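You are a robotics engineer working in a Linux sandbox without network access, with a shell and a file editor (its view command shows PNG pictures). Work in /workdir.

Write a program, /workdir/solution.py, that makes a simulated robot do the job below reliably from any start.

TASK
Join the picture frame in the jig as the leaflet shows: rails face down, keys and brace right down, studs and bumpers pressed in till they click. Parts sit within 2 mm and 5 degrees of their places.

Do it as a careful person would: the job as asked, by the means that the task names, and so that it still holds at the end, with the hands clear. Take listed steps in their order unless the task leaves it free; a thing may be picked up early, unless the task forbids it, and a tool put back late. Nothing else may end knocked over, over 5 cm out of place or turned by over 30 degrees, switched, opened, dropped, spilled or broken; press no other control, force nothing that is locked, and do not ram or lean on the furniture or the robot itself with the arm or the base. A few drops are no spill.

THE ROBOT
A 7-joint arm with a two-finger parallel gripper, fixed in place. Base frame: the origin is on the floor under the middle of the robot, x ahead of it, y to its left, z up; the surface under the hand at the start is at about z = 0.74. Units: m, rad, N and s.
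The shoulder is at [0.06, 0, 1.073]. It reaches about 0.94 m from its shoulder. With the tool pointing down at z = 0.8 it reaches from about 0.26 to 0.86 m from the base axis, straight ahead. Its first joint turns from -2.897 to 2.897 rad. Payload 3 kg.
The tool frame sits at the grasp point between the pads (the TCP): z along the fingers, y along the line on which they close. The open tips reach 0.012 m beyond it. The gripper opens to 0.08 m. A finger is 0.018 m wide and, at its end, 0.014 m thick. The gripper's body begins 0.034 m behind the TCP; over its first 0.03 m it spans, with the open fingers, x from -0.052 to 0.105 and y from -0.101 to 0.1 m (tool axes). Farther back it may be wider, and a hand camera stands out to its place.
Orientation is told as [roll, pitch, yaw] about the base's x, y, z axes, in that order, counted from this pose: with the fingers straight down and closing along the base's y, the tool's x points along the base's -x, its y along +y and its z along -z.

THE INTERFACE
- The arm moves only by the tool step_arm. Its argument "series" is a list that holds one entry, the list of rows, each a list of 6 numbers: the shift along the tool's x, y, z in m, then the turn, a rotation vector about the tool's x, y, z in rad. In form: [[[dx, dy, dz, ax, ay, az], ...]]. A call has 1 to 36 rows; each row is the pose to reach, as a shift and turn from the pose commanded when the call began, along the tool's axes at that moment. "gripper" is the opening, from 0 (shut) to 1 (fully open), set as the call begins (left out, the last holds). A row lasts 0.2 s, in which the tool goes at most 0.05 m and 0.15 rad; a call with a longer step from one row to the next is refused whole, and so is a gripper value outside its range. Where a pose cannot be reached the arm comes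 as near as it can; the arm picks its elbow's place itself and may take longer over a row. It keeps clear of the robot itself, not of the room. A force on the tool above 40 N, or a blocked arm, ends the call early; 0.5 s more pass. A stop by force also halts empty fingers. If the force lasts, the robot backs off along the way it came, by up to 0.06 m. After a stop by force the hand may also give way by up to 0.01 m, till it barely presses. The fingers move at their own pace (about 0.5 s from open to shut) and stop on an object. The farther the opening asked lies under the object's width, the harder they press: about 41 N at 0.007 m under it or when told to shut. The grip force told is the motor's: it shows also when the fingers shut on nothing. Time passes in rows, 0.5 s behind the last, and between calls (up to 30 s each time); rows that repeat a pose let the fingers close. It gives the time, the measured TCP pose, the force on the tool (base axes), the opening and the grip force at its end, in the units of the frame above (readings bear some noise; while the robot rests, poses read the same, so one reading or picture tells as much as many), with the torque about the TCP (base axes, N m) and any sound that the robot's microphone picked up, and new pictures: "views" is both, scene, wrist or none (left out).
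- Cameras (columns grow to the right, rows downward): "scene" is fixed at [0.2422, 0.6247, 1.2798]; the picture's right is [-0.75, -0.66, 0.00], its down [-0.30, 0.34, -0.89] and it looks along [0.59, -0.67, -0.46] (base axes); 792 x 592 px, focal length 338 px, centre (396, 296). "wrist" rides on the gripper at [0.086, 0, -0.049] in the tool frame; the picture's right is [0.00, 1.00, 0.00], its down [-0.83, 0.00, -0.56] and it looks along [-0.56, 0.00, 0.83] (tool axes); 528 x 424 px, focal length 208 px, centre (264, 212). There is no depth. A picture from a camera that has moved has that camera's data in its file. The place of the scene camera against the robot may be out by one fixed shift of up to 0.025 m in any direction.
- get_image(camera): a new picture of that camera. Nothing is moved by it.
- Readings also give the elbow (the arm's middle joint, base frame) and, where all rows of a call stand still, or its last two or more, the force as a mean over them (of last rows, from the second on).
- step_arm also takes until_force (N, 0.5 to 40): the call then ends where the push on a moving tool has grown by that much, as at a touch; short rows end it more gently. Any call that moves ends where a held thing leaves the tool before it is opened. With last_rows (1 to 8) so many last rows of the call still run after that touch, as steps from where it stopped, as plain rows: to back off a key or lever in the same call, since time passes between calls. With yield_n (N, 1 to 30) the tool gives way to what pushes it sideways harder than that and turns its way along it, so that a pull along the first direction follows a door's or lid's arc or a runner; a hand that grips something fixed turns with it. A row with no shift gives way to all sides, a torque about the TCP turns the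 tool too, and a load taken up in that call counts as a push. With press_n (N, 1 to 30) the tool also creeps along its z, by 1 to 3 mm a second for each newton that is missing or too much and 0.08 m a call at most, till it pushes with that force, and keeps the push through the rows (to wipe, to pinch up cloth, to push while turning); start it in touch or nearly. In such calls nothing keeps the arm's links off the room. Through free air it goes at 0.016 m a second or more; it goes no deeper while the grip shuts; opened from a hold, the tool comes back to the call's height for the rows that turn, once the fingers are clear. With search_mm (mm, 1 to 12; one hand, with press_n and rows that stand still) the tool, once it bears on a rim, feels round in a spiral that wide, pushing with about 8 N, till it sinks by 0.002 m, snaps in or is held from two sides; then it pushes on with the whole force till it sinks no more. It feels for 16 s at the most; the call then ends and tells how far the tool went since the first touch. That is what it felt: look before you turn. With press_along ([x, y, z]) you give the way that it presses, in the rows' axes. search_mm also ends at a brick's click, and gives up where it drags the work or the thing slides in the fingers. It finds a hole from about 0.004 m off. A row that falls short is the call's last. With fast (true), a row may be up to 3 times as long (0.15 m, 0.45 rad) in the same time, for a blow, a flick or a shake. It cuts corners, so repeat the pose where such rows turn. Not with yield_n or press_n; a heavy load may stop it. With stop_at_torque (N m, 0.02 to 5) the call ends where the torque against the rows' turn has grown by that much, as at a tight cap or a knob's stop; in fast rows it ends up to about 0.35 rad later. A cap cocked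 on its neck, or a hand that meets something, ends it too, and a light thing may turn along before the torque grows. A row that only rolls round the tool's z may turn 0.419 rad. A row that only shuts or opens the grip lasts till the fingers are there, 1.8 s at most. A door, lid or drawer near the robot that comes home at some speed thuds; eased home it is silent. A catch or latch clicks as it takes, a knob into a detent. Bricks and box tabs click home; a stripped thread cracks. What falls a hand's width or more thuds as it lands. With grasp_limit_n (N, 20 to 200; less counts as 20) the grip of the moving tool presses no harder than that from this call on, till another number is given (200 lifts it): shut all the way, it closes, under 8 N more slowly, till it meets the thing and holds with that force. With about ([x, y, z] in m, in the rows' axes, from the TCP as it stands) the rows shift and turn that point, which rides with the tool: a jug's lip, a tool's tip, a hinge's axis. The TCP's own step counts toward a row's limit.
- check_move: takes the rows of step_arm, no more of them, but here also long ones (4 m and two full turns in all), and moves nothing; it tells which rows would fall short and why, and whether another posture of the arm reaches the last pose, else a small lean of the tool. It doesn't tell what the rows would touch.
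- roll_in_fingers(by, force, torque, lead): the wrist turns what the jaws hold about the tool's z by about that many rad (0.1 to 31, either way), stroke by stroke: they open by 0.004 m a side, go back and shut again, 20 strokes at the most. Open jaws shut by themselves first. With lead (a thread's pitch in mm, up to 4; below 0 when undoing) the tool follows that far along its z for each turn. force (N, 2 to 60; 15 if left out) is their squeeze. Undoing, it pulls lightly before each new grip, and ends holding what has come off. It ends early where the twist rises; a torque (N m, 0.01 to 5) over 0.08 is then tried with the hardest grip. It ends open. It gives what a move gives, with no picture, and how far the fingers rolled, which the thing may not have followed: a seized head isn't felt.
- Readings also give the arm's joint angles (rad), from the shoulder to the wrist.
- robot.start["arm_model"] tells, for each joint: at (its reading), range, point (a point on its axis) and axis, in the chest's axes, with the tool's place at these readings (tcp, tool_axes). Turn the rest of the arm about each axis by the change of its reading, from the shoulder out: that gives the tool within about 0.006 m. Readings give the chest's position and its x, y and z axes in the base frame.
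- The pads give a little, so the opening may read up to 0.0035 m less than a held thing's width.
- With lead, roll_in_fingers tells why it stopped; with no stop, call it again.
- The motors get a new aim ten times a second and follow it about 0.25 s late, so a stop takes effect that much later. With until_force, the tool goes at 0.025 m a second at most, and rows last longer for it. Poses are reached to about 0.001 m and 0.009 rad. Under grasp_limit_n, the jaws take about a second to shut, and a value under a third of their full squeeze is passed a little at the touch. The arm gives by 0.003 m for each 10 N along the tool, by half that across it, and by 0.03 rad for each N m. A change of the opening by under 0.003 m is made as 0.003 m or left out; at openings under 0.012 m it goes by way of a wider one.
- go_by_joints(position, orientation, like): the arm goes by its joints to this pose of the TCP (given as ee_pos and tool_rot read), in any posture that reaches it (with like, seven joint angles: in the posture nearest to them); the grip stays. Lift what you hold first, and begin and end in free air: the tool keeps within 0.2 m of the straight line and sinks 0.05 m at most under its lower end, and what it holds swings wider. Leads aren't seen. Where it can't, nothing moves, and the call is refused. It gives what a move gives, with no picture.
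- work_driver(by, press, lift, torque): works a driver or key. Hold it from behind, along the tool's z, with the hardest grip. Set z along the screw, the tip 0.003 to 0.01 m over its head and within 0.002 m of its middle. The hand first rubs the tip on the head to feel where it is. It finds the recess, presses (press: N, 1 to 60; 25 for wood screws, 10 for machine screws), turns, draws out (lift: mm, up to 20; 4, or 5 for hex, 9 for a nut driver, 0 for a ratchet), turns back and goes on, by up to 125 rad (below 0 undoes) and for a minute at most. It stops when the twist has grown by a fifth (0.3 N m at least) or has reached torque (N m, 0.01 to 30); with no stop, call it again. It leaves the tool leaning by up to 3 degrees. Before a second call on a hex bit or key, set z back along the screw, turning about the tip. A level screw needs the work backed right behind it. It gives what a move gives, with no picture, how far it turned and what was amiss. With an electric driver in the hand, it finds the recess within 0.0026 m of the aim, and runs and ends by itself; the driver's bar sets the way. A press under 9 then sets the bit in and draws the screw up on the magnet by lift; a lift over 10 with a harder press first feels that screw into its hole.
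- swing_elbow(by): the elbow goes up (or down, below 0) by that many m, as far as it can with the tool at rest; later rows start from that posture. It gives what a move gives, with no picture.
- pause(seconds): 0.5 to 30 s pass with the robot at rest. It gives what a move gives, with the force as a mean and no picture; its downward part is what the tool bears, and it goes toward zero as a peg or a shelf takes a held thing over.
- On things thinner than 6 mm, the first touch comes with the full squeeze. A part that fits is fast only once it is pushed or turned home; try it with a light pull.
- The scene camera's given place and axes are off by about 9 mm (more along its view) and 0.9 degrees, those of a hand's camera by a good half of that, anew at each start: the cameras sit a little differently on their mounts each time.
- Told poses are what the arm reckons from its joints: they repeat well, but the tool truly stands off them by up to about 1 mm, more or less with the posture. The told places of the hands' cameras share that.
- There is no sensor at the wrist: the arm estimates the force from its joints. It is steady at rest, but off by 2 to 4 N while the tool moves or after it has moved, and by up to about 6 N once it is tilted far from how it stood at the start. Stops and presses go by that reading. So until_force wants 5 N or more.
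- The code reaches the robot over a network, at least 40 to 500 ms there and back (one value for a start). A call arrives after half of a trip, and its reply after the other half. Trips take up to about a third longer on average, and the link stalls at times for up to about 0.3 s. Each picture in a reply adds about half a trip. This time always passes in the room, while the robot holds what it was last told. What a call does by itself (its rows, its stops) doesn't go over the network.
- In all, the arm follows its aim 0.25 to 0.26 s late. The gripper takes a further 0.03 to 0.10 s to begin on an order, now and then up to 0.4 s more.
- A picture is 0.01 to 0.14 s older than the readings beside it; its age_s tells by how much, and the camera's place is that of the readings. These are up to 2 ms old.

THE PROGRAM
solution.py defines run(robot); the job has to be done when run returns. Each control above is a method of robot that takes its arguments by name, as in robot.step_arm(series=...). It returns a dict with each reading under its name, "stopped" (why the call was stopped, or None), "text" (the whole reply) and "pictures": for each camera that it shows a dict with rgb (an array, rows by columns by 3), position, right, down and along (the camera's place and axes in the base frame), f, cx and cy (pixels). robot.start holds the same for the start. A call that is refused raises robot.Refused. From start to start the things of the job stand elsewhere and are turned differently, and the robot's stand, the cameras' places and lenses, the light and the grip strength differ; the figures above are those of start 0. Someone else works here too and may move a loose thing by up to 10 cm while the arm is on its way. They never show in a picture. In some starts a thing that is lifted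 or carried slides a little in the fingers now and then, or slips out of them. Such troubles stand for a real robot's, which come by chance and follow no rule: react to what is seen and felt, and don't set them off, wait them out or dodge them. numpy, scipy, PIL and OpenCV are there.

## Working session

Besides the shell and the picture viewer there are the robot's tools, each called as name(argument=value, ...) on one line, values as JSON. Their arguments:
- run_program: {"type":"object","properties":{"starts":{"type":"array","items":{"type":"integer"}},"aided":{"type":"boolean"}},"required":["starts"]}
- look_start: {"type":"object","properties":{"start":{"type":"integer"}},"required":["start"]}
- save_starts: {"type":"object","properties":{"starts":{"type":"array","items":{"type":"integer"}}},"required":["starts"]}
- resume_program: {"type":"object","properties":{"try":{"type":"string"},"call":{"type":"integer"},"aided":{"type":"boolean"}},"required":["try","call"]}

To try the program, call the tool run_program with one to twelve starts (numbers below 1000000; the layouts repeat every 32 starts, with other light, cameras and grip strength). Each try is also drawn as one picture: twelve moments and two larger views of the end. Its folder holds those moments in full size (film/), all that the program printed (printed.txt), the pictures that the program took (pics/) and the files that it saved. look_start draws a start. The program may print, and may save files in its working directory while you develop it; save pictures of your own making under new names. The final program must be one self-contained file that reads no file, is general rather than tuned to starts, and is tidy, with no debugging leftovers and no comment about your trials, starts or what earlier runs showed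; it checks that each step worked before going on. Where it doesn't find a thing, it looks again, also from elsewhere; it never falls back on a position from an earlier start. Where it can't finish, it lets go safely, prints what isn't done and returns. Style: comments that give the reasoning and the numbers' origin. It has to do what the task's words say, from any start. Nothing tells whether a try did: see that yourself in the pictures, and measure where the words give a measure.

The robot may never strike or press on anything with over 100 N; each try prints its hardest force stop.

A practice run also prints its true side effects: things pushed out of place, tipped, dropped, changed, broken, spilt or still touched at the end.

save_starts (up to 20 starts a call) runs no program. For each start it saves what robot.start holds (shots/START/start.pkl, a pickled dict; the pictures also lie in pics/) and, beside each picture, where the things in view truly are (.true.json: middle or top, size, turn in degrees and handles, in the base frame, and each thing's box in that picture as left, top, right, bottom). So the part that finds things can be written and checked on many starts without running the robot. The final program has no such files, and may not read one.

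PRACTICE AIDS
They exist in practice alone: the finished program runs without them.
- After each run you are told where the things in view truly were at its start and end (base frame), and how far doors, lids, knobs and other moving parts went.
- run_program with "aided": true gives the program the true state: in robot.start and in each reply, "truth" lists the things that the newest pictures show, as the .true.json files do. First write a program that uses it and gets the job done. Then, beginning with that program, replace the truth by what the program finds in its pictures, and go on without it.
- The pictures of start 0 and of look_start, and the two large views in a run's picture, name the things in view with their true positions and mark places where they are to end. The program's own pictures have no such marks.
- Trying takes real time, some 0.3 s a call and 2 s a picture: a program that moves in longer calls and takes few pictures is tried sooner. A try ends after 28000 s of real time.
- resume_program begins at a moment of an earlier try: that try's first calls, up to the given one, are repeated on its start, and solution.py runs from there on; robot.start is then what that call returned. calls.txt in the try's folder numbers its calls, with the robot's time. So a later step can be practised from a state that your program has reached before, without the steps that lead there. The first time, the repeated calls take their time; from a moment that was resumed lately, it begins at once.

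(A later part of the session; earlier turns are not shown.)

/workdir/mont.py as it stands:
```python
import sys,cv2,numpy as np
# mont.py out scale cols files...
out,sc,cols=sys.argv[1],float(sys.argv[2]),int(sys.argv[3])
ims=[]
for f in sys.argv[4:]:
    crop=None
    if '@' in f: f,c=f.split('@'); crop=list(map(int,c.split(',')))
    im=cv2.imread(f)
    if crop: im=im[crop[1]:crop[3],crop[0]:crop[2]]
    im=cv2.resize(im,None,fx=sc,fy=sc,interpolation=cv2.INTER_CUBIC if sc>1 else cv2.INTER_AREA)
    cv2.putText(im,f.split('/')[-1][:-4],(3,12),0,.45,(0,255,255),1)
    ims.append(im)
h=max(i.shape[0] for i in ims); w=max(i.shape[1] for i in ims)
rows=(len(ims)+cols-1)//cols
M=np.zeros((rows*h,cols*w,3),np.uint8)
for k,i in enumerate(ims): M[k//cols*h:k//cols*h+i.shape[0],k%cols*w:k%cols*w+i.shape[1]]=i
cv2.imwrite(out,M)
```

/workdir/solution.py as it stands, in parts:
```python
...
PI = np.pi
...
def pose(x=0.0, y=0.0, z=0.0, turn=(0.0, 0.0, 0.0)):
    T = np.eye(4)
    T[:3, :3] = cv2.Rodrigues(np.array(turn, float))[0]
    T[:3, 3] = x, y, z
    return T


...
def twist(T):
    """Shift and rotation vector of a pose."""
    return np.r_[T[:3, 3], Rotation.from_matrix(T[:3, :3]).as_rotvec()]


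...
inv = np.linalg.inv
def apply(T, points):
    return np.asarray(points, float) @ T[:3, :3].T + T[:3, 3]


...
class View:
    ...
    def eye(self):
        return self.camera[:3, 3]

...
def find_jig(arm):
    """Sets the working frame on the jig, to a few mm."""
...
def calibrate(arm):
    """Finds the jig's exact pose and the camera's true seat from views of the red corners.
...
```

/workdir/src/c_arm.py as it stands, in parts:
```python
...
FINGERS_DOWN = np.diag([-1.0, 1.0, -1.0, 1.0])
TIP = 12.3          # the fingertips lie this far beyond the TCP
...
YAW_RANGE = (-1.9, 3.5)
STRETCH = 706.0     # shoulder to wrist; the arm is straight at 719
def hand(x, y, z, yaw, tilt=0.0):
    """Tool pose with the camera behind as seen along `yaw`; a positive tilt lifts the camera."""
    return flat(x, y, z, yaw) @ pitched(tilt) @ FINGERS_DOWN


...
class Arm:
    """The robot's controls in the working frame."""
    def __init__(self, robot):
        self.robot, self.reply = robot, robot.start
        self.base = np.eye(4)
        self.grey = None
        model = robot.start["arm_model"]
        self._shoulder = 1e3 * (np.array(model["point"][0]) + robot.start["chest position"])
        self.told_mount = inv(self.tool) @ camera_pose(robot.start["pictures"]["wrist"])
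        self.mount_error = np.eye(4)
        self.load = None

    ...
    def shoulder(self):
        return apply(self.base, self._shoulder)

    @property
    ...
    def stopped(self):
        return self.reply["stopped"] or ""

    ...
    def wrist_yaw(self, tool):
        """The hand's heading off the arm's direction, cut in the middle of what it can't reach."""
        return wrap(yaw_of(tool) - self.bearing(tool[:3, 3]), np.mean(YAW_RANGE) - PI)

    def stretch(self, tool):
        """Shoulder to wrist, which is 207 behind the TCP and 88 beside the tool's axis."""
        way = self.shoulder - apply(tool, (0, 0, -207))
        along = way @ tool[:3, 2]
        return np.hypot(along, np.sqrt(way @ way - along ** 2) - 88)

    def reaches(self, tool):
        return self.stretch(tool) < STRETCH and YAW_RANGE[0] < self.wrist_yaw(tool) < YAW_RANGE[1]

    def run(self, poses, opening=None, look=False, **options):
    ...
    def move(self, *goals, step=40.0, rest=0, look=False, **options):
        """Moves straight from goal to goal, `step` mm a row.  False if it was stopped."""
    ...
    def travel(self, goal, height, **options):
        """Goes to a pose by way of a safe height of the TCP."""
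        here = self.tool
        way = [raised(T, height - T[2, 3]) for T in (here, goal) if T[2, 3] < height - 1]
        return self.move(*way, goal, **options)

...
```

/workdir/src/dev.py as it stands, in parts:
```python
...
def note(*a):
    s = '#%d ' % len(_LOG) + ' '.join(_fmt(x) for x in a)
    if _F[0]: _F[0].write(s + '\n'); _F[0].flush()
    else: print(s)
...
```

View /workdir/start0/pics/000_scene.png

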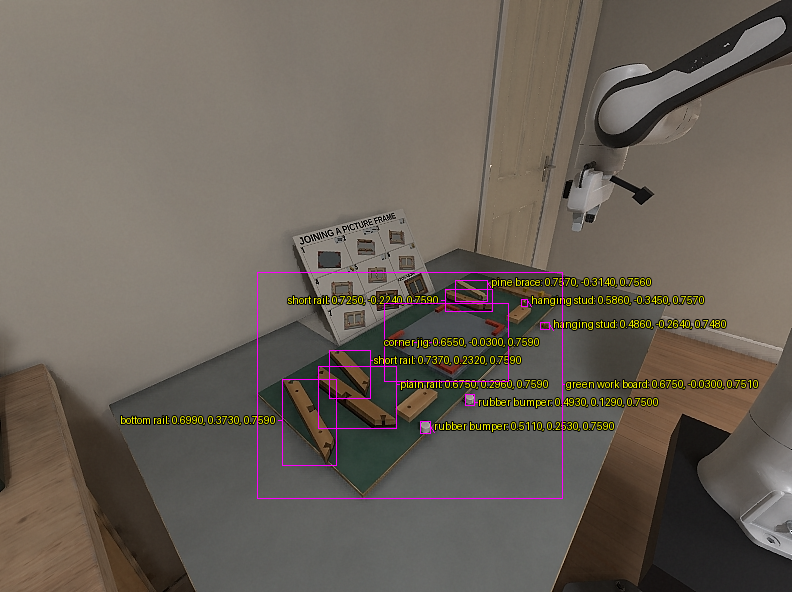

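View /workdir/start0/pics/000_wrist.png

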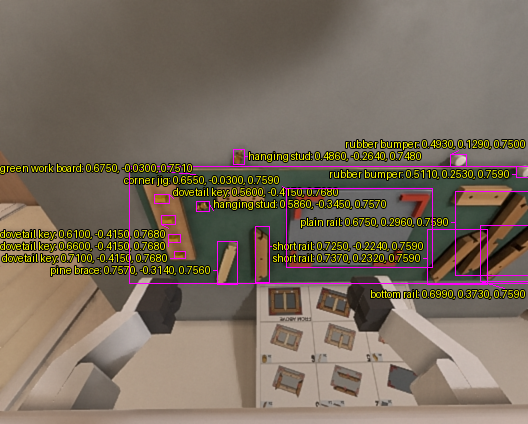

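```bash
cd /workdir && python3 /tmp/dump2.py; cp /tmp/dump2.py dump2.py; ls runs; cat runs/008_start6/notes.txt | cut -c1-260
```

```text
 0 (0.655 -0.030  -90) bor(-403,43,59,-104) has(234,-169,48,-25 T90) has(314,-69,57,-151 T90) pib(284,101,56,-18) plr(-325,20,59,90) rub(-283,-144,59,52) rub(-159,-162,50,-28) shr(-262,81,59,-103) shr(194,69,59,90) 
 1 (0.484 0.513  -45) bor(-426,0,59,101) has(148,-134,57,-32 T90) has(307,-139,57,148 T90) pib(284,70,56,0) plr(-325,19,59,90) rub(-300,-173,50,118) rub(-196,-178,50,-99 T180) shr(-251,60,59,90) shr(194,70,59,90) 
 2 (0.655 -0.030  -90) bor(-401,20,59,90) has(179,-91,57,131 T90) has(260,-90,66,0) pib(330,158,56,39) plr(-353,18,59,90) rub(-250,-191,50,-101) rub(-170,-190,50,-116) shr(-251,59,59,90) shr(194,69,59,90) 
 3 (0.655 0.070  -90) bor(-400,20,59,90) has(190,-187,48,-79 T90) has(238,-170,48,-32 T90) pib(316,65,56,-179) plr(-326,20,59,90) rub(-265,-132,59,-120) rub(-176,-101,59,-44) shr(-251,59,59,90) shr(194,69,59,90) 
 4 (0.520 0.477  -45) bor(-401,19,59,90) has(176,-101,57,124 T90) has(337,-86,57,160 T90) pib(353,127,56,123) plr(-326,19,59,90) rub(-236,-130,59,-24) rub(-116,-133,59,73) shr(-246,75,59,-81) shr(193,70,59,90) 
 5 (0.520 0.477  -45) bor(-420,6,59,67) has(214,-125,57,-62 T90) has(272,-118,57,-102 T90) pib(295,70,56,121) plr(-326,19,59,90) rub(-276,-122,59,-123) rub(-218,-181,50,153) shr(-251,60,59,90) shr(193,70,59,90) 
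 6 (0.605 -0.030  -90) bor(-445,29,59,-129 T6) has(203,-123,57,-102 T90) has(297,-74,57,136 T90) pib(288,150,56,147) plr(-325,19,59,90) rub(-259,-176,50,114) rub(-214,-90,64,0) shr(-251,59,59,90) shr(168,92,59,90) 
 7 (0.520 0.478  -45) bor(-400,19,59,90) has(217,-166,52,-100 T180) has(267,-180,48,-127 T90) pib(284,70,56,0) plr(-325,19,59,90) rub(-271,-135,59,70) rub(-125,-134,59,64) shr(-238,62,59,-60) shr(193,69,59,90) 
 8 (0.520 0.478  -45) bor(-400,19,59,90) has(202,-191,48,41 T90) has(345,-132,57,86 T90) pib(316,72,56,0) plr(-325,19,59,90) rub(-265,-90,64,0) rub(-193,-123,59,-42) shr(-251,59,59,90) shr(193,69,59,90) 
 9 (0.555 0.442  -45) bor(-400,20,59,90) has(250,-186,48,-85 T90) has(295,-79,57,114 T90) pib(299,78,56,43) plr(-330,-13,59,96) rub(-301,-171,50,-71) rub(-206,-149,50,-135) shr(-235,48,59,-75) shr(194,69,59,90) 
10 ? [('dovetail key', [0.66, -0.465, 0.768], -90.0), ('dovetail key', [0.71, -0.465, 0.768], -90.0)]
11 (0.655 -0.030  -90) bor(-433,22,59,-78) has(161,-175,48,-73 T90) has(253,-125,57,-93 T90) pib(285,69,56,0) plr(-325,20,59,90) rub(-264,-90,64,0) rub(-204,-124,58,4 T93) shr(-231,47,59,-101) shr(194,69,59,90) 
12 (0.605 0.020  -90) bor(-400,20,59,90) has(181,-198,48,-100 T90) has(310,-160,52,-125 T180) pib(285,70,56,0) plr(-325,20,59,90) rub(-189,-154,50,-3) rub(-127,-177,50,97 T180) shr(-251,60,59,90) shr(193,70,59,90) 
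13 (0.605 0.020  -90) bor(-400,20,59,90) has(210,-89,66,0) has(260,-89,66,0) pib(335,165,56,33) plr(-325,20,59,90) rub(-175,-72,59,172) rub(-110,-132,59,-164) shr(-251,60,59,90) shr(196,93,59,102) 
14 (0.605 -0.130  -90) bor(-421,16,59,-75) has(208,-123,57,-113 T90) pib(295,108,56,167) plr(-326,20,59,90) rub(-256,-188,50,65) rub(-177,-184,50,117) shr(-251,60,59,90) shr(194,70,59,90) 
15 (0.655 -0.030  -90) bor(-421,25,59,-100) has(210,-90,66,0) has(286,-113,57,-83 T90) pib(279,167,56,-137) plr(-325,20,59,90) rub(-216,-132,59,121) rub(-158,-82,59,-78) shr(-257,58,59,-80) shr(194,69,59,90) 
16 (0.484 0.513  -45) bor(-400,19,59,90) has(232,-142,57,111 T90) has(366,-138,57,-139 T90) pib(284,69,56,0) plr(-325,19,59,90) rub(-244,-165,50,-68) rub(-138,-154,50,84) shr(-251,59,59,90) shr(194,69,59,90) 
17 (0.449 0.548  -45) bor(-400,20,59,90) has(218,-123,57,-66 T90) has(266,-58,57,24 T90) pib(287,112,56,-12) plr(-325,20,59,90) shr(-251,60,59,90) shr(194,70,59,90) 
18 (0.655 -0.130  -90) bor(-403,37,59,81) has(159,-166,48,-118 T90) has(293,-70,57,132 T90) pib(285,69,56,0) plr(-326,20,59,90) rub(-210,-173,50,162) rub(-185,-86,59,-30) shr(-251,59,59,90) shr(194,69,59,90) 
19 (0.655 0.070  -90) bor(-400,20,59,90) has(212,-126,57,80 T90) has(299,-86,57,-58 T90) pib(283,100,56,-136) plr(-326,20,59,90) rub(-229,-149,50,-171) rub(-183,-170,50,38) shr(-251,59,59,90) shr(194,69,59,90) 
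20 (0.520 0.478  -45) bor(-424,-10,59,-114) has(151,-181,48,174 T90) has(272,-128,57,-143 T90) pib(284,70,56,0) plr(-325,19,59,90) rub(-259,-123,59,-161) rub(-173,-178,50,-63 T180) shr(-251,59,59,90) shr(193,69,59,90) 
21 (0.605 0.020  -90) bor(-423,24,59,-67) has(259,-197,48,48 T90) has(331,-179,48,-35 T90) pib(285,70,56,0) plr(-325,20,59,90) rub(-277,-124,58,6 T93) rub(-226,-173,50,-155) shr(-251,60,59,90) shr(193,70,59,90) 
22 (0.655 -0.080  -90) bor(-401,20,59,90) has(224,-169,48,-59 T90) has(368,-133,57,155 T90) pib(285,69,56,0) plr(-326,20,59,90) rub(-174,-116,59,95) rub(-117,-153,50,-16) shr(-251,59,59,90) shr(194,69,59,90) 
23 (0.655 -0.030  -90) bor(-439,-2,59,76) has(221,-162,48,-81 T90) has(355,-175,48,-167 T90) pib(285,69,56,0) plr(-324,-5,59,80) rub(-281,-184,50,65) rub(-189,-127,59,149) shr(-251,59,59,90) shr(204,74,59,81) 
24 (0.655 -0.030  -90) bor(-434,3,59,-122) has(236,-121,57,-164 T91) has(296,-83,57,34 T90) pib(289,144,56,37) plr(-325,20,59,90) rub(-306,-117,59,-75) rub(-165,-83,59,-94) shr(-251,59,59,90) shr(194,69,59,90) 
25 (0.655 -0.030  -90) bor(-401,20,59,90) has(168,-128,57,-91 T90) has(260,-196,48,-156 T90) pib(285,69,56,0) plr(-325,20,59,90) rub(-292,-144,59,-67) rub(-141,-149,50,-178) shr(-251,59,59,90) shr(194,69,59,90) 
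26 (0.590 0.407  -45) bor(-382,33,59,-87) has(85,-178,48,27 T90) has(257,-158,48,-103 T90) pib(284,70,56,0) plr(-325,19,59,90) rub(-301,-138,59,-27) rub(-247,-131,59,163) shr(-250,59,59,90) shr(194,70,59,90) 
27 (0.655 -0.080  -90) bor(-404,33,59,-78) has(259,-121,57,98 T90) has(295,-115,57,-145 T90) pib(316,127,56,-113) plr(-326,20,59,90) rub(-267,-175,50,-45) rub(-173,-161,50,113) shr(-251,59,59,90) shr(194,69,59,90) 
28 (0.520 0.478  -45) bor(-453,-20,58,67 T9) has(171,-200,48,-154 T90) has(349,-179,48,105 T90) pib(284,70,56,0) plr(-325,19,59,90) rub(-265,-159,50,-15) rub(-222,-170,50,-141) shr(-231,94,59,125) shr(193,69,59,90) 
29 (0.655 -0.130  -90) bor(-401,20,59,90) has(262,-120,57,-49 T90) has(334,-105,57,29 T90) pib(300,110,56,-139) plr(-326,20,59,90) rub(-279,-122,59,149) rub(-209,-155,50,-166) shr(-251,59,59,90) shr(194,69,59,90) 
30 (0.605 -0.030  -90) bor(-434,-22,59,61) has(166,-166,48,-176 T90) has(301,-186,48,28 T90) pib(302,74,56,-176) plr(-325,20,59,90) rub(-265,-89,64,0) rub(-174,-177,50,42) shr(-229,72,59,-98) shr(194,70,59,90) 
31 (0.605 0.170  -90) bor(-400,19,59,90) has(186,-116,57,154 T90) has(341,-69,57,0 T90) pib(334,135,56,121) plr(-325,19,59,90) rub(-265,-90,64,0) rub(-185,-91,59,71) shr(-248,89,59,-105) shr(194,69,59,90) 
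002_start1
004_start0
005_start0
006_start0
006_start12
006_start13
006_start14
006_start15
006_start2
007_start0
008_start1
008_start6
#1   run 13 [571.6  -31.34 989.5 ] -> [571.3 -31.1 989.2] [-1.10 0.30 0.90] 79.90 {'gripper': 1.0}  []
#1 jig [0.30 0.63] 0.62
#2   run 4 [  0.8  -4.4 185.5] -> [  0.6  -4.6 185. ] [0.70 1.10 -0.70] 79.90 {}  []
#3   run 6 [ 0.8  35.55 83.19] -> [ 1.  35.7 83.8] [-0.20 -0.40 -0.80] 79.90 {}  []
#4   run 12 [11.96 -0.94 75.5 ] -> [11.5 -0.6 76.2] [0.90 0.90 0.00] 79.90 {}  []
#5   run 7 [-37.31 -37.87  60.5 ] -> [-36.5 -37.9  59.9] [-0.40 0.30 1.20] 79.90 {}  []
#6   run 18 [-85.76 -23.36  78.49] -> [-86.3 -22.8  78.5] [0.00 0.30 0.60] 79.90 {}  []
#7   run 11 [ 84.07 -31.47  60.5 ] -> [ 84.7 -32.3  61.1] [-1.70 -0.60 0.50] 79.90 {}  []
#8   run 18 [ 37.73 -36.33  60.5 ] -> [ 37.3 -35.9  60. ] [1.20 0.50 0.10] 79.90 {}  []
#9   run 8 [-7.18 -3.3  71.07] -> [-7.5 -3.4 71. ] [1.70 -0.90 1.00] 79.90 {}  []
#9 calib [ 3.39 -6.56 -2.35] [ 0.34  0.02 -0.05] jig [605.8  -28.44 750.96] [ -0.01  -0.06 -90.  ] bias 0.43 found 0.97 602 rms 0.24 grey [ 90. 109. 120.]
#10   run 17 [304.19  32.34 182.25] -> [304.3   33.19 182.09] [-0.10 0.80 2.10] 79.90 {}  []
#11   run 8 [ 304.19 -177.66  182.25] -> [ 304.38 -178.11  183.41] [1.10 -1.00 -0.50] 79.90 {}  []
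#12   run 10 [   4.19 -177.66  182.25] -> [   3.88 -177.89  182.04] [1.30 -0.70 1.20] 79.90 {}  []
#13   run 10 [-295.81 -177.66  182.25] -> [-295.52 -178.46  183.97] [0.70 -0.30 0.20] 79.90 {}  []
#14   run 8 [-325.81   32.34  182.25] -> [-325.5    32.24  180.87] [-0.70 -1.70 0.30] 79.90 {}  []
#15   run 7 [-253.27  -94.43   77.25] -> [-252.59  -94.03   77.89] [-0.20 0.00 0.90] 79.90 {}  []
#16   run 4 [-253.27 -170.43   57.25] -> [-253.31 -170.24   57.44] [1.10 0.10 1.40] 79.90 {}  []
#17   run 8 [-209.25   -8.43   77.25] -> [-208.78   -8.23   76.21] [-0.30 1.10 0.00] 79.90 {}  []
#18   run 4 [-209.25  -84.43   57.25] -> [-209.41  -84.64   57.65] [0.30 -1.40 1.20] 79.90 {}  []
#19   run 14 [208.74 -41.47  77.25] -> [209.11 -42.67  76.91] [-1.60 -0.30 -0.50] 79.90 {}  []
#20   run 4 [ 208.74 -117.47   57.25] -> [ 208.09 -117.28   56.75] [1.30 -1.00 0.90] 79.90 {}  []
#21   run 7 [302.75   7.53  77.25] -> [302.62   7.82  77.2 ] [-1.10 -0.30 0.80] 79.90 {}  []
#22   run 4 [302.75 -68.47  57.25] -> [302.7  -68.39  57.75] [0.10 -0.10 -0.90] 79.90 {}  []
#23   run 7 [390.76  36.53  77.25] -> [376.72  20.82  75.04] [1.20 -0.80 -0.40] 79.90 {}  [('out of reach, approached as far as the arm can', 'row 5 (row 5: joint 1, 2 at its end (1 is at the shoulder); short by 0.021 m and 0.0 rad)')]
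#24   run 4 [390.76 -39.47  57.25] -> [390.8  -39.99  57.36] [-0.10 0.10 -0.90] 79.90 {}  []
#24 cpu 1.20
```

```bash
cd /workdir && ls runs/008_start6 runs/008_start6/pics | head -70; python3 -c "
import pickle,numpy as np
s,L=pickle.load(open('runs/008_start6/log.pkl','rb'))
print(s.keys())
print(s['arm_model'])
for i,(n,k,r) in enumerate(L):
    print(i+1,n,np.round(r['joint angles'],2),np.round(r['elbow'],2))
print(L[22][2]['text'])
print(L[3][2].get('truth'))
"
```

```text
runs/008_start6:
calls.txt
film
film.png
log.pkl
notes.txt
pics
printed.txt
solution.py
state.pkl

runs/008_start6/pics:
000_scene.json
000_scene.png
000_wrist.json
000_wrist.png
001_wrist.json
001_wrist.png
002_wrist.json
002_wrist.png
003_wrist.json
003_wrist.png
005_wrist.json
005_wrist.png
006_wrist.json
006_wrist.png
008_wrist.json
008_wrist.png
009_wrist.json
009_wrist.png
011_wrist.json
011_wrist.png
012_wrist.json
012_wrist.png
014_wrist.json
014_wrist.png
015_wrist.json
015_wrist.png
017_wrist.json
017_wrist.png
018_wrist.json
018_wrist.png
020_wrist.json
020_wrist.png
021_wrist.json
021_wrist.png
022_wrist.json
022_wrist.png
024_wrist.json
024_wrist.png
025_wrist.json
025_wrist.png
026_wrist.json
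026_wrist.png
028_wrist.json
028_wrist.png
029_wrist.json
029_wrist.png
030_wrist.json
030_wrist.png
031_wrist.json
031_wrist.png
033_wrist.json
033_wrist.png
dict_keys(['stopped', 'text', 'time_s', 'ee_pos', 'tool_rot', 'contact_force', 'ft_torque', 'grip_width', 'gripper_force', 'joint angles', 'elbow', 'chest position', 'chest axes', 'truth', 'pictures', 'arm_model'])
{'at': [-0.95853, -0.38258, -0.02269, 2.47715, -0.00942, 1.0472, -0.97546], 'range': [[-2.86234, 2.86234], [-1.72788, 1.72788], [-2.86234, 2.86234], [0.10472, 3.03687], [-2.86234, 2.86234], [-0.57596, 3.12414], [-3.64774, 2.07694]], 'point': [[0.06, 0.0, 0.0], [0.06, 0.0, 0.0], [-0.0078, 0.0965, 0.2932], [0.0346, 0.0328, 0.3239], [0.2438, -0.2769, 0.2033], [0.2438, -0.2769, 0.2033], [0.2932, -0.3498, 0.0963]], 'axis': [[0.0, 0.0, 1.0], [0.8184, 0.5747, 0.0], [-0.2145, 0.3055, 0.9277], [0.8303, 0.5573, 0.0085], [0.4861, -0.7166, -0.5002], [0.8277, 0.5612, 0.0003], [0.0002, 0.0003, -1.0]], 'slides': [False, False, False, False, False, False, False], 'tcp': [0.2932, -0.3497, -0.0037], 'tool_axes': [[-1.0, -0.0005, -0.0002], [-0.0005, 1.0, 0.0003], [0.0002, 0.0003, -1.0]]}
1 step_arm [-0.58 -0.    0.52  2.3   0.    0.84 -0.  ] [ 0.14 -0.    1.39]
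2 step_arm [-0.6   0.24  0.55  2.19 -0.18  0.77  0.06] [ 0.2  -0.04  1.36]
3 step_arm [-0.4   0.75  0.43  1.62 -0.3   1.29  0.14] [ 0.32 -0.08  1.25]
4 step_arm [-0.38  0.45  0.29  2.18 -0.25  0.53  0.9 ] [ 0.26 -0.06  1.32]
5 step_arm [-0.21  0.4   0.2   2.33 -0.18  0.42  1.44] [ 0.26 -0.03  1.33]
6 step_arm [-0.52  0.44  0.52  2.37 -0.56  0.24  0.08] [ 0.25 -0.06  1.33]
7 step_arm [-0.61  0.46  0.36  2.25 -0.34  0.49  0.42] [ 0.25 -0.1   1.32]
8 step_arm [-0.84  0.53  0.65  2.26 -0.65  0.54 -0.98] [ 0.24 -0.13  1.31]
9 step_arm [-0.48  0.57  0.55  2.05 -0.88  0.93 -0.63] [ 0.28 -0.07  1.3 ]
10 step_arm [-0.88  0.54  0.41  1.72 -0.26  0.93 -0.36] [ 0.23 -0.15  1.3 ]
11 step_arm [-1.12  0.06  0.38  2.4  -0.03  0.69 -0.71] [ 0.13 -0.07  1.38]
12 step_arm [-0.75 -0.38  0.73  2.78  0.39  0.69 -0.37] [0.05 0.08 1.39]
13 step_arm [-0.7  -0.25  1.36  2.52  0.39  0.7   0.34] [0.07 0.1  1.38]
14 step_arm [-1.88 -0.69  2.22  1.77  0.63  1.02  0.1 ] [0.2  0.21 1.29]
15 step_arm [-1.72 -0.54  2.25  2.33  0.78  0.6  -0.08] [0.15 0.19 1.32]
16 step_arm [-1.59 -0.44  2.28  2.54  0.83  0.44 -0.05] [0.13 0.18 1.34]
17 step_arm [-1.96 -0.68  2.3   2.1   0.79  0.72 -0.19] [0.21 0.2  1.28]
18 step_arm [-1.84 -0.56  2.3   2.34  0.84  0.56 -0.21] [0.18 0.19 1.31]
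19 step_arm [-2.64 -0.72  2.2   2.13  0.88  0.75 -1.02] [0.31 0.06 1.28]
20 step_arm [-2.56 -0.67  2.16  2.34  1.02  0.65 -1.19] [0.29 0.07 1.29]
21 step_arm [-2.8  -1.02  2.11  1.77  1.03  1.   -1.12] [0.36 0.03 1.2 ]
22 step_arm [-2.75 -0.95  2.1   2.01  1.1   0.91 -1.28] [0.35 0.04 1.22]
23 step_arm [-2.86 -1.72  1.52  1.5   1.72  1.61 -1.2 ] [0.38 0.01 1.03]
24 step_arm [-2.82 -1.58  1.69  1.68  1.59  1.45 -1.36] [0.39 0.02 1.06]
time_s: 56.8
ee_pos: [0.6266, -0.4051, 0.8263]
tool_rot: [-0.002, 0.001, -0.005]
contact_force: [1.2, -0.8, -0.4]
ft_torque: [-0.1, 0.15, 0.15]
grip_width: 0.0799
gripper_force: 0.0
joint angles: [-2.859, -1.721, 1.518, 1.499, 1.723, 1.611, -1.204]
elbow: [0.3839, 0.008, 1.03]
out of reach, approached as far as the arm can: row 5 (row 5: joint 1, 2 at its end (1 is at the shoulder); short by 0.021 m and 0.0 rad)
joints allow a turn about the tool's z of: [3.142, -2.269]
chest position: [-0.0001, 0.0001, 1.0729]
chest axes: [[1.0, 0.0002, 0.0], [-0.0002, 1.0, 0.0], [0.0, 0.0, 1.0]]
[{'name': 'bottom rail', 'centre': [0.635, 0.416, 0.759], 'size': [0.23, 0.032, 0.021], 'yaw': 141.0, 'tilt': 6, 'foot_top_z': [0.74, 0.778]}, {'name': 'plain rail', 'centre': [0.625, 0.296, 0.759], 'size': [0.23, 0.032, 0.021], 'yaw': 0.0, 'tilt': 0, 'foot_top_z': [0.749, 0.77]}, {'name': 'short rail', 'centre': [0.665, 0.221, 0.759], 'size': [0.17, 0.032, 0.021], 'yaw': 0.0, 'tilt': 0, 'foot_top_z': [0.749, 0.77]}, {'name': 'short rail', 'centre': [0.698, -0.198, 0.759], 'size': [0.17, 0.032, 0.021], 'yaw': 0.0, 'tilt': 0, 'foot_top_z': [0.749, 0.77]}, {'name': 'dovetail key', 'centre': [0.56, -0.415, 0.768], 'size': [0.02, 0.011, 0.014], 'yaw': -90.0, 'tilt': 0, 'foot_top_z': [0.761, 0.775]}, {'name': 'pine brace', 'centre': [0.756, -0.318, 0.756], 'size': [0.022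, 0.141, 0.014], 'yaw': 57.0, 'tilt': 0, 'foot_top_z': [0.749, 0.763]}, {'name': 'hanging stud', 'centre': [0.482, -0.233, 0.757], 'size': [0.016, 0.016, 0.025], 'yaw': 168.0, 'tilt': 90, 'foot_top_z': [0.749, 0.765]}, {'name': 'rubber bumper', 'centre': [0.429, 0.229, 0.75], 'size': [0.018, 0.018, 0.021], 'yaw': 24.0, 'tilt': 0, 'foot_top_z': [0.74, 0.761]}, {'name': 'hanging stud', 'centre': [0.531, -0.327, 0.757], 'size': [0.016, 0.016, 0.025], 'yaw': 46.0, 'tilt': 90, 'foot_top_z': [0.749, 0.765]}, {'name': 'rubber bumper', 'centre': [0.515, 0.185, 0.764], 'size': [0.018, 0.018, 0.021], 'yaw': -90.0, 'tilt': 0, 'foot_top_z': [0.754, 0.775]}, {'name': 'corner jig', 'centre': [0.605, -0.03, 0.759], 'size': [0.27, 0.21, 0.021], 'yaw': -90.0, 'tilt': 0, 'foot_top_z': [0.749, 0.77]}, {'name': 'green work board', 'centre': [0.625, -0.03, 0.751], 'size': [0.88, 0.33, 0.023], 'yaw': -90.0, 'tilt': 0, 'foot_top_z': [0.74, 0.763]}, {'name': 'joining leaflet', 'centre': [0.895, -0.03, 0.873], 'size': [0.42, 0.193, 0.265], 'yaw': -90.0, 'tilt': 0, 'foot_top_z': [0.74, 1.005]}]
```

```bash
cd /workdir && cat runs/008_start6/calls.txt | head -14; python3 - <<'E'
import pickle,numpy as np,cv2
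for r in ('008_start6','008_start1'):
    s,L=pickle.load(open(f'runs/{r}/log.pkl','rb'))
    st=pickle.load(open(f'runs/{r}/state.pkl','rb'))
    print(st[4])
    for tag,n in st[4]:
        im=cv2.imdecode(L[n-1][2]['pictures']['wrist']['rgb'],1)[...,::-1]
        cv2.imwrite(f'/tmp/{r[-1]}_{n:02d}.png',im)
E
python3 mont.py /tmp/m.png 1 3 /tmp/6_1[0-5].png
```

```text
1 3.4 s step_arm
2 4.9 s step_arm
3 6.9 s step_arm
4 9.9 s step_arm
5 11.9 s step_arm
6 16.1 s step_arm
7 18.9 s step_arm
8 23.1 s step_arm
9 25.3 s step_arm
10 29.7 s step_arm
11 32.0 s step_arm
12 34.6 s step_arm
13 37.2 s step_arm
14 39.5 s step_arm
[('survey', 10), ('survey', 11), ('survey', 12), ('survey', 13), ('survey', 14), ('above', 15), ('oblique', 16), ('above', 17), ('oblique', 18), ('above', 19), ('oblique', 20), ('above', 21), ('oblique', 22), ('above', 23), ('oblique', 24)]
[('survey', 10), ('survey', 11), ('survey', 12), ('survey', 13), ('survey', 14), ('above', 15), ('oblique', 16), ('above', 17), ('oblique', 18), ('above', 19), ('oblique', 20), ('above', 21), ('oblique', 22), ('above', 23), ('oblique', 24)]
```

View /tmp/m.png

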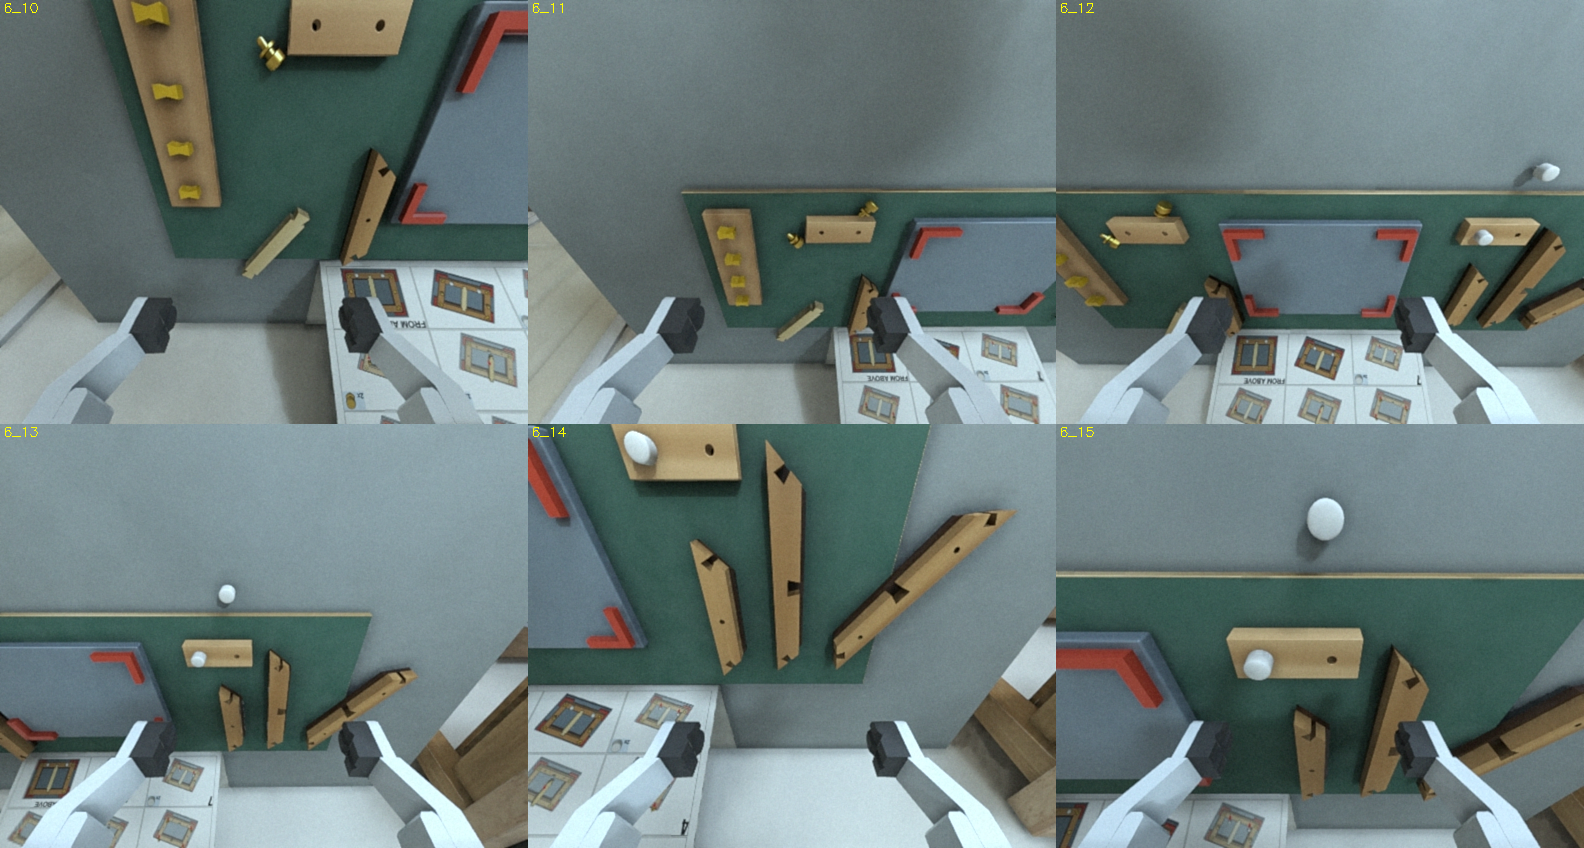

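```bash
cd /workdir && python3 - <<'E'
import re
s=open('src/c_arm.py').read()
s=s.replace('''        model = robot.start["arm_model"]
        self._shoulder = 1e3 * (np.array(model["point"][0]) + robot.start["chest position"])
''','''        self.model = {key: np.array(value) for key, value in robot.start["arm_model"].items()}
        self.chest = pose(*1e3 * np.array(robot.start["chest position"]))
        self.chest[:3, :3] = np.array(robot.start["chest axes"]).T
''')
s=s.replace('''        return apply(self.base, self._shoulder)
''','''        return apply(self.base @ self.chest, 1e3 * self.model["point"][0])
''')
s=s.replace('''    def reaches(self, tool):
        return self.stretch(tool) < STRETCH and YAW_RANGE[0] < self.wrist_yaw(tool) < YAW_RANGE[1]
''','''    def joints_for(self, tool):
        """Joint angles that reach a pose with the elbow straight up, or None."""
        goal, model = inv(self.base @ self.chest) @ tool, self.model
        rest = pose(*1e3 * model["tcp"])
        rest[:3, :3] = model["tool_axes"].T
        x, y = goal[:2, 3] - 1e3 * model["point"][0, :2]
        q = np.array([np.arctan2(y, x), 0.6, 0, 1.7, 0, 1.1, -self.wrist_yaw(tool)])
        for _ in range(25):
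            T, lines = np.eye(4), []
            for angle, point, axis in zip(q - model["at"], 1e3 * model["point"], model["axis"]):
                lines.append((apply(T, point), T[:3, :3] @ axis))
                T = T @ pose(*point, angle * axis) @ pose(*-point)
            T = T @ rest
            error = np.r_[(goal - T)[:3, 3] / 300, twist(goal @ inv(T))[3:]]
            if np.linalg.norm(error) < 2e-3:
                low, high = model["range"].T
                return q if np.all((q > low + 0.12) & (q < high - 0.12)) else None
            points, axes = np.array(lines).transpose(1, 0, 2)
            J = np.c_[np.cross(axes, T[:3, 3] - points) / 300, axes].T
            J[:, 2] = 0
            step = J.T @ np.linalg.solve(J @ J.T + 1e-4 * np.eye(6), error)
            q += step * min(1, 0.4 / np.abs(step).max())
        return None

    def reaches(self, tool):
        """Within reach, and clear of the straight wrist, where the arm follows badly."""
        q = self.joints_for(tool) if self.stretch(tool) < STRETCH else None
        return q is not None and q[5] > 0.25

    def raise_elbow(self):
        """Straight moves let the elbow wander off till joints run out; this brings it back."""
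        tool, q = self.tool, self.joints_for(self.tool)
        if q is None or np.abs(q - self.reply["joint angles"]).max() < 0.3:
            return
        tool = inv(self.base) @ tool @ FINGERS_DOWN
        try:
            self.reply = self.robot.go_by_joints(
                position=(tool[:3, 3] / 1e3).tolist(), like=q.tolist(),
                orientation=Rotation.from_matrix(tool[:3, :3]).as_euler("xyz").tolist())
            note("  elbow", q, self.reply["joint angles"], self.stopped)  #D
        except self.robot.Refused as refusal:
            note("  elbow refused", refusal)  #D
            pass
''')
open('src/c_arm.py','w').write(s)
E
cat > src/x_touch.py <<'E'

def run(robot):
    arm = Arm(robot)
    find_jig(arm)
    arm.raise_elbow()
    calibrate(arm)
    def touch(start, way, dist, tag):
        arm.travel(start, 60, opening=0)
        arm.move(pose(*np.array(way) * dist) @ start, step=1.5, until_force=6)
        note('TOUCH', tag, arm.tool[:3, 3], arm.reply['contact_force'], arm.stopped[:30], arm.reply['joint angles'])
        p = arm.tool[:3, 3]
        arm.move(start)
        return p
    for x, y in ((0, 0), (-90, -50), (90, 50)):
        touch(hand(x, y, 12 + TIP + 6, PI / 2), (0, 0, -1), 12, 'plate expect 24.3')
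    for x, y in ((-170, -20), (150, -40), (330, -20)):
        touch(hand(x, y, TIP + 6, PI / 2), (0, 0, -1), 12, 'board expect 12.3')
    a = touch(hand(-135 - 14.5 - 6, -40, 4 + TIP, PI / 2), (1, 0, 0), 14, 'left')
    b = touch(hand(135 + 14.5 + 6, -40, 4 + TIP, PI / 2), (-1, 0, 0), 14, 'right')
    c = touch(hand(0, -105 - 9 - 6, 4 + TIP, PI / 2), (0, 1, 0), 14, 'near')
    d = touch(hand(0, 105 + 9 + 6, 4 + TIP, PI / 2), (0, -1, 0), 14, 'far')
    note('centre', (a + b)[0] / 2, (c + d)[1] / 2)
    if STARTPOS(robot) : 
        arm.travel(hand(40, -260, 120, PI / 2), 120)
        arm.raise_elbow()
        for tilt in (45, 52, 60, 70):
            t = np.radians(tilt)
            z = -9 + max(12.3 * np.cos(t) + 9 * np.sin(t), 52 * np.sin(t) - 34 * np.cos(t))
            arm.move(hand(40, -280, 100, PI / 2, t))
            touch(hand(40, -280, z + 8, PI / 2, t), (0, 0, -1), 30, 'tilt %d expect %.1f' % (tilt, z))
            robot.get_image(camera='scene')
        arm.move(hand(40, -280, 120, PI / 2, t))
        arm.move(hand(40, -230, 120, PI))
        for tilt in (25, 35, 45, 55):
            t = np.radians(tilt)
            z = -9 + max(12.3 * np.cos(t) + 9 * np.sin(t), 105 * np.sin(t) - 34 * np.cos(t))
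            arm.move(hand(40, -260, 100, PI, -t))
            touch(hand(40, -260, z + 8, PI, -t), (0, 0, -1), 30, 'tilt -%d expect %.1f' % (tilt, z))
            robot.get_image(camera='scene')
        arm.move(hand(40, -260, 150, PI, -t))
def STARTPOS(robot): return abs(robot.start['ee_pos'][1] + 0.2215) < 0.002
E
cat > build.sh <<'E'
#!/bin/bash
# build.sh main.py : development build
cd /workdir/src; cat [a-m]_*.py $1 dev.py > ../solution.py; python3 -m py_compile ../solution.py
E
chmod +x build.sh; ./build.sh x_touch.py
python3 - <<'E'
import pickle,numpy as np,time
exec(open('/workdir/solution.py').read())
s,L=pickle.load(open('/workdir/runs/008_start6/log.pkl','rb'))
class R: start=s
arm=Arm(R); arm.base=pickle.load(open('/workdir/runs/008_start6/state.pkl','rb'))[0]
for T in (hand(0,0,50,PI/2),hand(0,0,50,PI/2+1),hand(0,0,50,PI/2+3),hand(0,0,50,PI/2-1.5),hand(-101,0,56,0,-PI/4),hand(101,0,56,PI,-PI/4),hand(62,-71,56,PI/2,-PI/4),hand(260,20,16,PI/2,PI/4),hand(260,20,16,PI,PI/4),hand(260,20,16,0,PI/4),hand(260,-200,6,PI/2,PI/4),hand(260,-200,6,PI,PI/4),hand(260,-200,6,-PI/2,PI/4)):
    t=time.time(); q=arm.joints_for(T); note(twist(T)[:3],q,arm.stretch(T),time.time()-t)
E
```

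```text
#0 [ 0.  0. 50.] [-0.05  0.47  0.    2.22 -0.    0.45 -0.05] 463.06 0.00
#0 [ 0.  0. 50.] [-0.05  0.47  0.    2.22 -0.    0.45 -1.05] 463.06 0.00
#0 [ 0.  0. 50.] [-0.05  0.47  0.    2.22 -0.    0.45 -3.05] 463.06 0.00
#0 [ 0.  0. 50.] [-0.05  0.47  0.    2.22 -0.    0.45  1.45] 463.06 0.00
#0 [-101.    0.   56.] None 512.83 0.00
#0 [101.   0.  56.] [-0.43  0.65  0.    1.88  0.79  1.14 -2.54] 536.66 0.00
#0 [ 62. -71.  56.] None 328.12 0.00
#0 [260.  20.  16.] [-0.38  1.28  0.    0.79 -0.27  1.81 -0.34] 709.72 0.00
#0 [260.  20.  16.] [-0.35  0.74  0.    1.87 -1.36  0.75 -0.76] 523.36 0.00
#0 [260.  20.  16.] [-0.64  1.    0.    1.35  0.62  1.38  0.62] 646.73 0.00
#0 [ 260. -200.    6.] [-0.55  0.67  0.    2.01 -0.41  1.2  -0.26] 514.91 0.00
#0 [ 260. -200.    6.] [-0.56  0.46  0.    2.46 -1.91  0.69 -0.29] 339.61 0.00
#0 [ 260. -200.    6.] None 329.56 0.00
```

run_program(starts=[0,1])

```text
start 0: the program ran to its end; ended at 151 s after 84 calls; force stops 0; side effects: none; picture: runs/009_start0/film.png
truly, at the start (base frame, m): bottom rail middle [0.699, 0.373, 0.759], turned 166.0 degrees; plain rail middle [0.675, 0.296, 0.759], turned 0.0 degrees; short rail middle [0.737, 0.232, 0.759], turned 167.0 degrees; short rail middle [0.725, -0.224, 0.759], turned 0.0 degrees; dovetail key middle [0.56, -0.415, 0.768], turned -90.0 degrees; dovetail key middle [0.61, -0.415, 0.768], turned -90.0 degrees; dovetail key middle [0.66, -0.415, 0.768], turned -90.0 degrees; dovetail key middle [0.71, -0.415, 0.768], turned -90.0 degrees; pine brace middle [0.757, -0.314, 0.756], turned -108.0 degrees; hanging stud middle [0.486, -0.264, 0.748], turned -115.0 degrees; rubber bumper middle [0.511, 0.253, 0.759], turned -38.0 degrees;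 hanging stud middle [0.586, -0.345, 0.757], turned 119.0 degrees; rubber bumper middle [0.493, 0.129, 0.75], turned -118.0 degrees; corner jig middle [0.655, -0.03, 0.759], turned -90.0 degrees; green work board middle [0.675, -0.03, 0.751], turned -90.0 degrees
truly, at the end (base frame, m): bottom rail middle [0.699, 0.373, 0.759], turned 166.0 degrees; plain rail middle [0.675, 0.296, 0.759], turned 0.0 degrees; short rail middle [0.737, 0.232, 0.759], turned 167.0 degrees; short rail middle [0.725, -0.224, 0.759], turned 0.0 degrees; pine brace middle [0.757, -0.314, 0.756], turned -108.0 degrees; hanging stud middle [0.486, -0.264, 0.748], turned -115.0 degrees; rubber bumper middle [0.511, 0.253, 0.759], turned -38.0 degrees; hanging stud middle [0.586, -0.345, 0.757], turned 119.0 degrees; rubber bumper middle [0.493, 0.129, 0.75], turned -118.0 degrees; corner jig middle [0.655, -0.03, 0.759], turned -90.0 degrees; green work board middle [0.675, -0.03, 0.751], turned -90.0 degrees

start 1: the program ran to its end; ended at 85 s after 39 calls; force stops 0; side effects: none; picture: runs/009_start1/film.png
truly, at the start (base frame, m): bottom rail middle [0.183, 0.814, 0.759], turned 56.0 degrees; plain rail middle [0.268, 0.757, 0.759], turned 45.0 degrees; short rail middle [0.349, 0.733, 0.759], turned 45.0 degrees; short rail middle [0.671, 0.425, 0.759], turned 45.0 degrees; dovetail key middle [0.689, 0.173, 0.768], turned -45.0 degrees; dovetail key middle [0.725, 0.209, 0.768], turned -45.0 degrees; dovetail key middle [0.76, 0.244, 0.768], turned -45.0 degrees; dovetail key middle [0.795, 0.279, 0.768], turned -45.0 degrees; pine brace middle [0.735, 0.361, 0.756], turned -45.0 degrees; hanging stud middle [0.494, 0.312, 0.757], turned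 -77.0 degrees; rubber bumper middle [0.149, 0.603, 0.75], turned 73.0 degrees; hanging stud middle [0.603, 0.197, 0.757], turned 103.0 degrees; rubber bumper middle [0.219, 0.526, 0.75], turned -144.0 degrees
truly, at the end (base frame, m): plain rail middle [0.268, 0.757, 0.759], turned 45.0 degrees; short rail middle [0.349, 0.733, 0.759], turned 45.0 degrees; short rail middle [0.671, 0.425, 0.759], turned 45.0 degrees; dovetail key middle [0.689, 0.173, 0.768], turned -45.0 degrees; dovetail key middle [0.725, 0.209, 0.768], turned -45.0 degrees; dovetail key middle [0.76, 0.244, 0.768], turned -45.0 degrees; dovetail key middle [0.795, 0.279, 0.768], turned -45.0 degrees; pine brace middle [0.735, 0.361, 0.756], turned -45.0 degrees; hanging stud middle [0.494, 0.312, 0.757], turned -77.0 degrees; hanging stud middle [0.603, 0.197, 0.757], turned 103.0 degrees; rubber bumper middle [0.219, 0.526, 0.75], turned -144.0 degrees; green work board middle [0.499, 0.527, 0.751], turned -45.0 degrees; corner jig middle [0.484, 0.513, 0.759], turned -45.0 degrees; joining leaflet middle [0.689, 0.718, 0.873], turned -45.0 degrees
```

```bash
cd /workdir && for r in 009_start0 009_start1; do grep -E "calib|TOUCH|centre|elbow|Error|out of" runs/$r/notes.txt | cut -c1-220; done; ls runs/009_start0/pics | grep scene.png
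```

```text
#2   elbow [-0.06  0.14  0.    2.11  0.    0.89  0.  ] [0.03 0.14 -0.09 2.11 0.02 0.89 -0.01] 
#10 calib [-1.07  2.2   1.16] [0.09 0.49 0.3 ] jig [654.83 -30.45 749.52] [  0.07   0.   -89.95] bias 0.27 found 0.99 585 rms 0.19 grey [116. 115. 115.]
#12 TOUCH plate expect 24.3 [ 0.13 -0.21 24.38] [0.40 0.60 2.10] stopped in row 7: the force on [-0.08 0.63 0.02 2.02 -0.04 0.50 -0.03]
#15 TOUCH plate expect 24.3 [-89.51 -50.13  24.05] [1.00 1.80 0.70] stopped in row 8: the force on [0.07 0.54 0.04 2.20 -0.05 0.40 0.14]
#18 TOUCH plate expect 24.3 [89.18 49.61 24.51] [-0.60 2.00 0.70] stopped in row 6: the force on [-0.19 0.76 0.01 1.76 -0.01 0.62 -0.18]
#21 TOUCH board expect 12.3 [-169.87  -20.27   11.96] [1.50 2.10 1.40] stopped in row 8: the force on [0.19 0.65 0.04 2.03 -0.06 0.47 0.28]
#24 TOUCH board expect 12.3 [149.81 -40.15  12.23] [0.60 1.50 0.80] stopped in row 7: the force on [-0.30 0.64 -0.01 2.06 0.01 0.45 -0.33]
#27 TOUCH board expect 12.3 [329.43 -19.71  12.65] [1.20 1.40 1.10] stopped in row 7: the force on [-0.53 0.84 -0.03 1.64 0.04 0.66 -0.58]
#30 TOUCH left [-148.8   -39.98   17.39] [0.40 3.30 -0.80] stopped in row 8: the force on [0.17 0.59 0.04 2.12 -0.05 0.42 0.24]
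#33 TOUCH right [147.61 -39.95  16.13] [0.70 -0.70 0.60] stopped in row 9: the force on [-0.29 0.62 -0.01 2.06 0.02 0.45 -0.32]
#36 TOUCH near [   0.94 -113.92   17.47] [-0.90 2.10 -0.20] stopped in row 7: the force on [-0.08 0.45 0.01 2.42 -0.01 0.27 -0.06]
#39 TOUCH far [ -0.36 114.08  15.79] [1.70 0.40 0.20] stopped in row 7: the force on [-0.05 0.92 0.01 1.48 -0.02 0.74 -0.04]
#40 centre -0.59 0.08
#44 TOUCH tilt 45 expect 6.1 [  39.1  -280.26    6.23] [1.30 1.50 1.50] stopped in row 7: the force on [-0.14 0.49 -0.02 2.38 -0.12 1.05 -0.06]
#49 TOUCH tilt 52 expect 11.0 [  39.9  -279.76    5.73] [1.20 2.80 2.00] stopped in row 11: the force o [-0.13 0.57 -0.02 2.28 -0.12 1.20 -0.06]
#54 TOUCH tilt 60 expect 19.0 [  39.59 -279.75   13.43] [3.70 1.60 1.10] stopped in row 11: the force o [-0.12 0.63 -0.03 2.18 -0.12 1.37 -0.06]
#59 TOUCH tilt 70 expect 28.2 [  39.98 -280.64   24.93] [0.50 2.90 1.90] stopped in row 10: the force o [-0.11 0.72 -0.03 2.06 -0.11 1.58 -0.06]
#66 TOUCH tilt -25 expect 6.0 [  39.32 -260.26    5.71] [1.80 1.30 1.80] stopped in row 8: the force on [0.01 0.34 -0.25 2.65 1.13 0.57 -2.88]
#71 TOUCH tilt -35 expect 23.4 [  39.72 -260.56    6.21] [1.30 2.80 1.40] stopped in row 20: the force o [-0.08 0.38 -0.27 2.60 1.10 0.77 -2.96]
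#76 TOUCH tilt -45 expect 41.2 [  40.1  -259.75   23.31] [2.40 1.70 -0.10] stopped in row 20: the force o [-0.15 0.39 -0.29 2.56 1.04 0.97 -2.96]
#81 TOUCH tilt -55 expect 57.5 [  40.39 -259.43   40.81] [2.10 2.20 -1.60] stopped in row 19: the force o [-0.23 0.42 -0.30 2.50 1.00 1.19 -2.97]
#9 calib [-5.29 -1.7   6.5 ] [-0.29  0.02 -0.17] jig [484.88 511.28 750.05] [  0.03  -0.09 -45.11] bias 0.50 found 0.99 575 rms 0.23 grey [130. 134. 135.]
#11 TOUCH plate expect 24.3 [ 0.03 -0.51 23.75] [0.40 -0.60 3.50] stopped in row 8: the force on [0.85 0.78 0.03 1.72 -0.04 0.64 0.12]
#14 TOUCH plate expect 24.3 [-90.39 -49.47  23.8 ] [0.10 -0.30 0.60] stopped in row 8: the force on [0.98 0.70 0.05 1.87 -0.06 0.56 0.29]
#17 TOUCH plate expect 24.3 [90.37 49.51 23.69] [0.20 -0.60 1.40] stopped in row 8: the force on [0.71 0.91 0.04 1.48 -0.04 0.75 -0.02]
#20 TOUCH board expect 12.3 [-169.87  -20.     11.86] [-1.70 -2.00 1.90] stopped in row 9: the force on [1.06 0.85 0.08 1.62 -0.10 0.67 0.41]
#23 TOUCH board expect 12.3 [150.06 -39.49  11.42] [-0.90 0.60 1.70] stopped in row 8: the force on [0.59 0.73 0.06 1.87 -0.07 0.55 -0.10]
#26 TOUCH board expect 12.3 [329.78 -20.48  11.3 ] [-0.90 0.10 3.00] stopped in row 9: the force on [0.35 0.88 0.04 1.56 -0.06 0.69 -0.36]
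#29 TOUCH left [-148.4   -40.11   16.26] [0.40 1.20 1.60] stopped in row 10: the force o [0.99 0.78 0.12 1.75 -0.15 0.61 0.42]
#32 TOUCH right [148.3  -40.4   16.42] [0.50 -0.80 1.10] stopped in row 9: the force on [0.56 0.71 0.09 1.88 -0.12 0.55 -0.06]
#35 TOUCH near [   0.02 -113.02   16.37] [-0.80 -1.80 0.50] stopped in row 7: the force on [0.76 0.57 0.12 2.18 -0.16 0.40 0.23]
#38 TOUCH far [  0.3  114.67  16.03] [0.30 0.20 -0.40] stopped in row 6: the force on [0.80 1.19 0.12 0.96 -0.14 0.99 0.14]
#39 centre -0.05 0.83
000_scene.png
061_scene.png
067_scene.png
073_scene.png
079_scene.png
087_scene.png
093_scene.png
099_scene.png
104_scene.png
```

```bash
cd /workdir && python3 - <<'E'
import cv2,numpy as np
ims=[]
for n in ('061','073','093','099'):
    im=cv2.imread(f'runs/009_start0/pics/{n}_scene.png')[200:430,470:700]
    im=cv2.resize(im,None,fx=3.2,fy=3.2,interpolation=cv2.INTER_CUBIC); ims.append(np.clip(im*1.6,0,255).astype(np.uint8))
cv2.imwrite('/tmp/m.png',np.vstack([np.hstack(ims[:2]),np.hstack(ims[2:])]))
E
```

```text
(no output)
```

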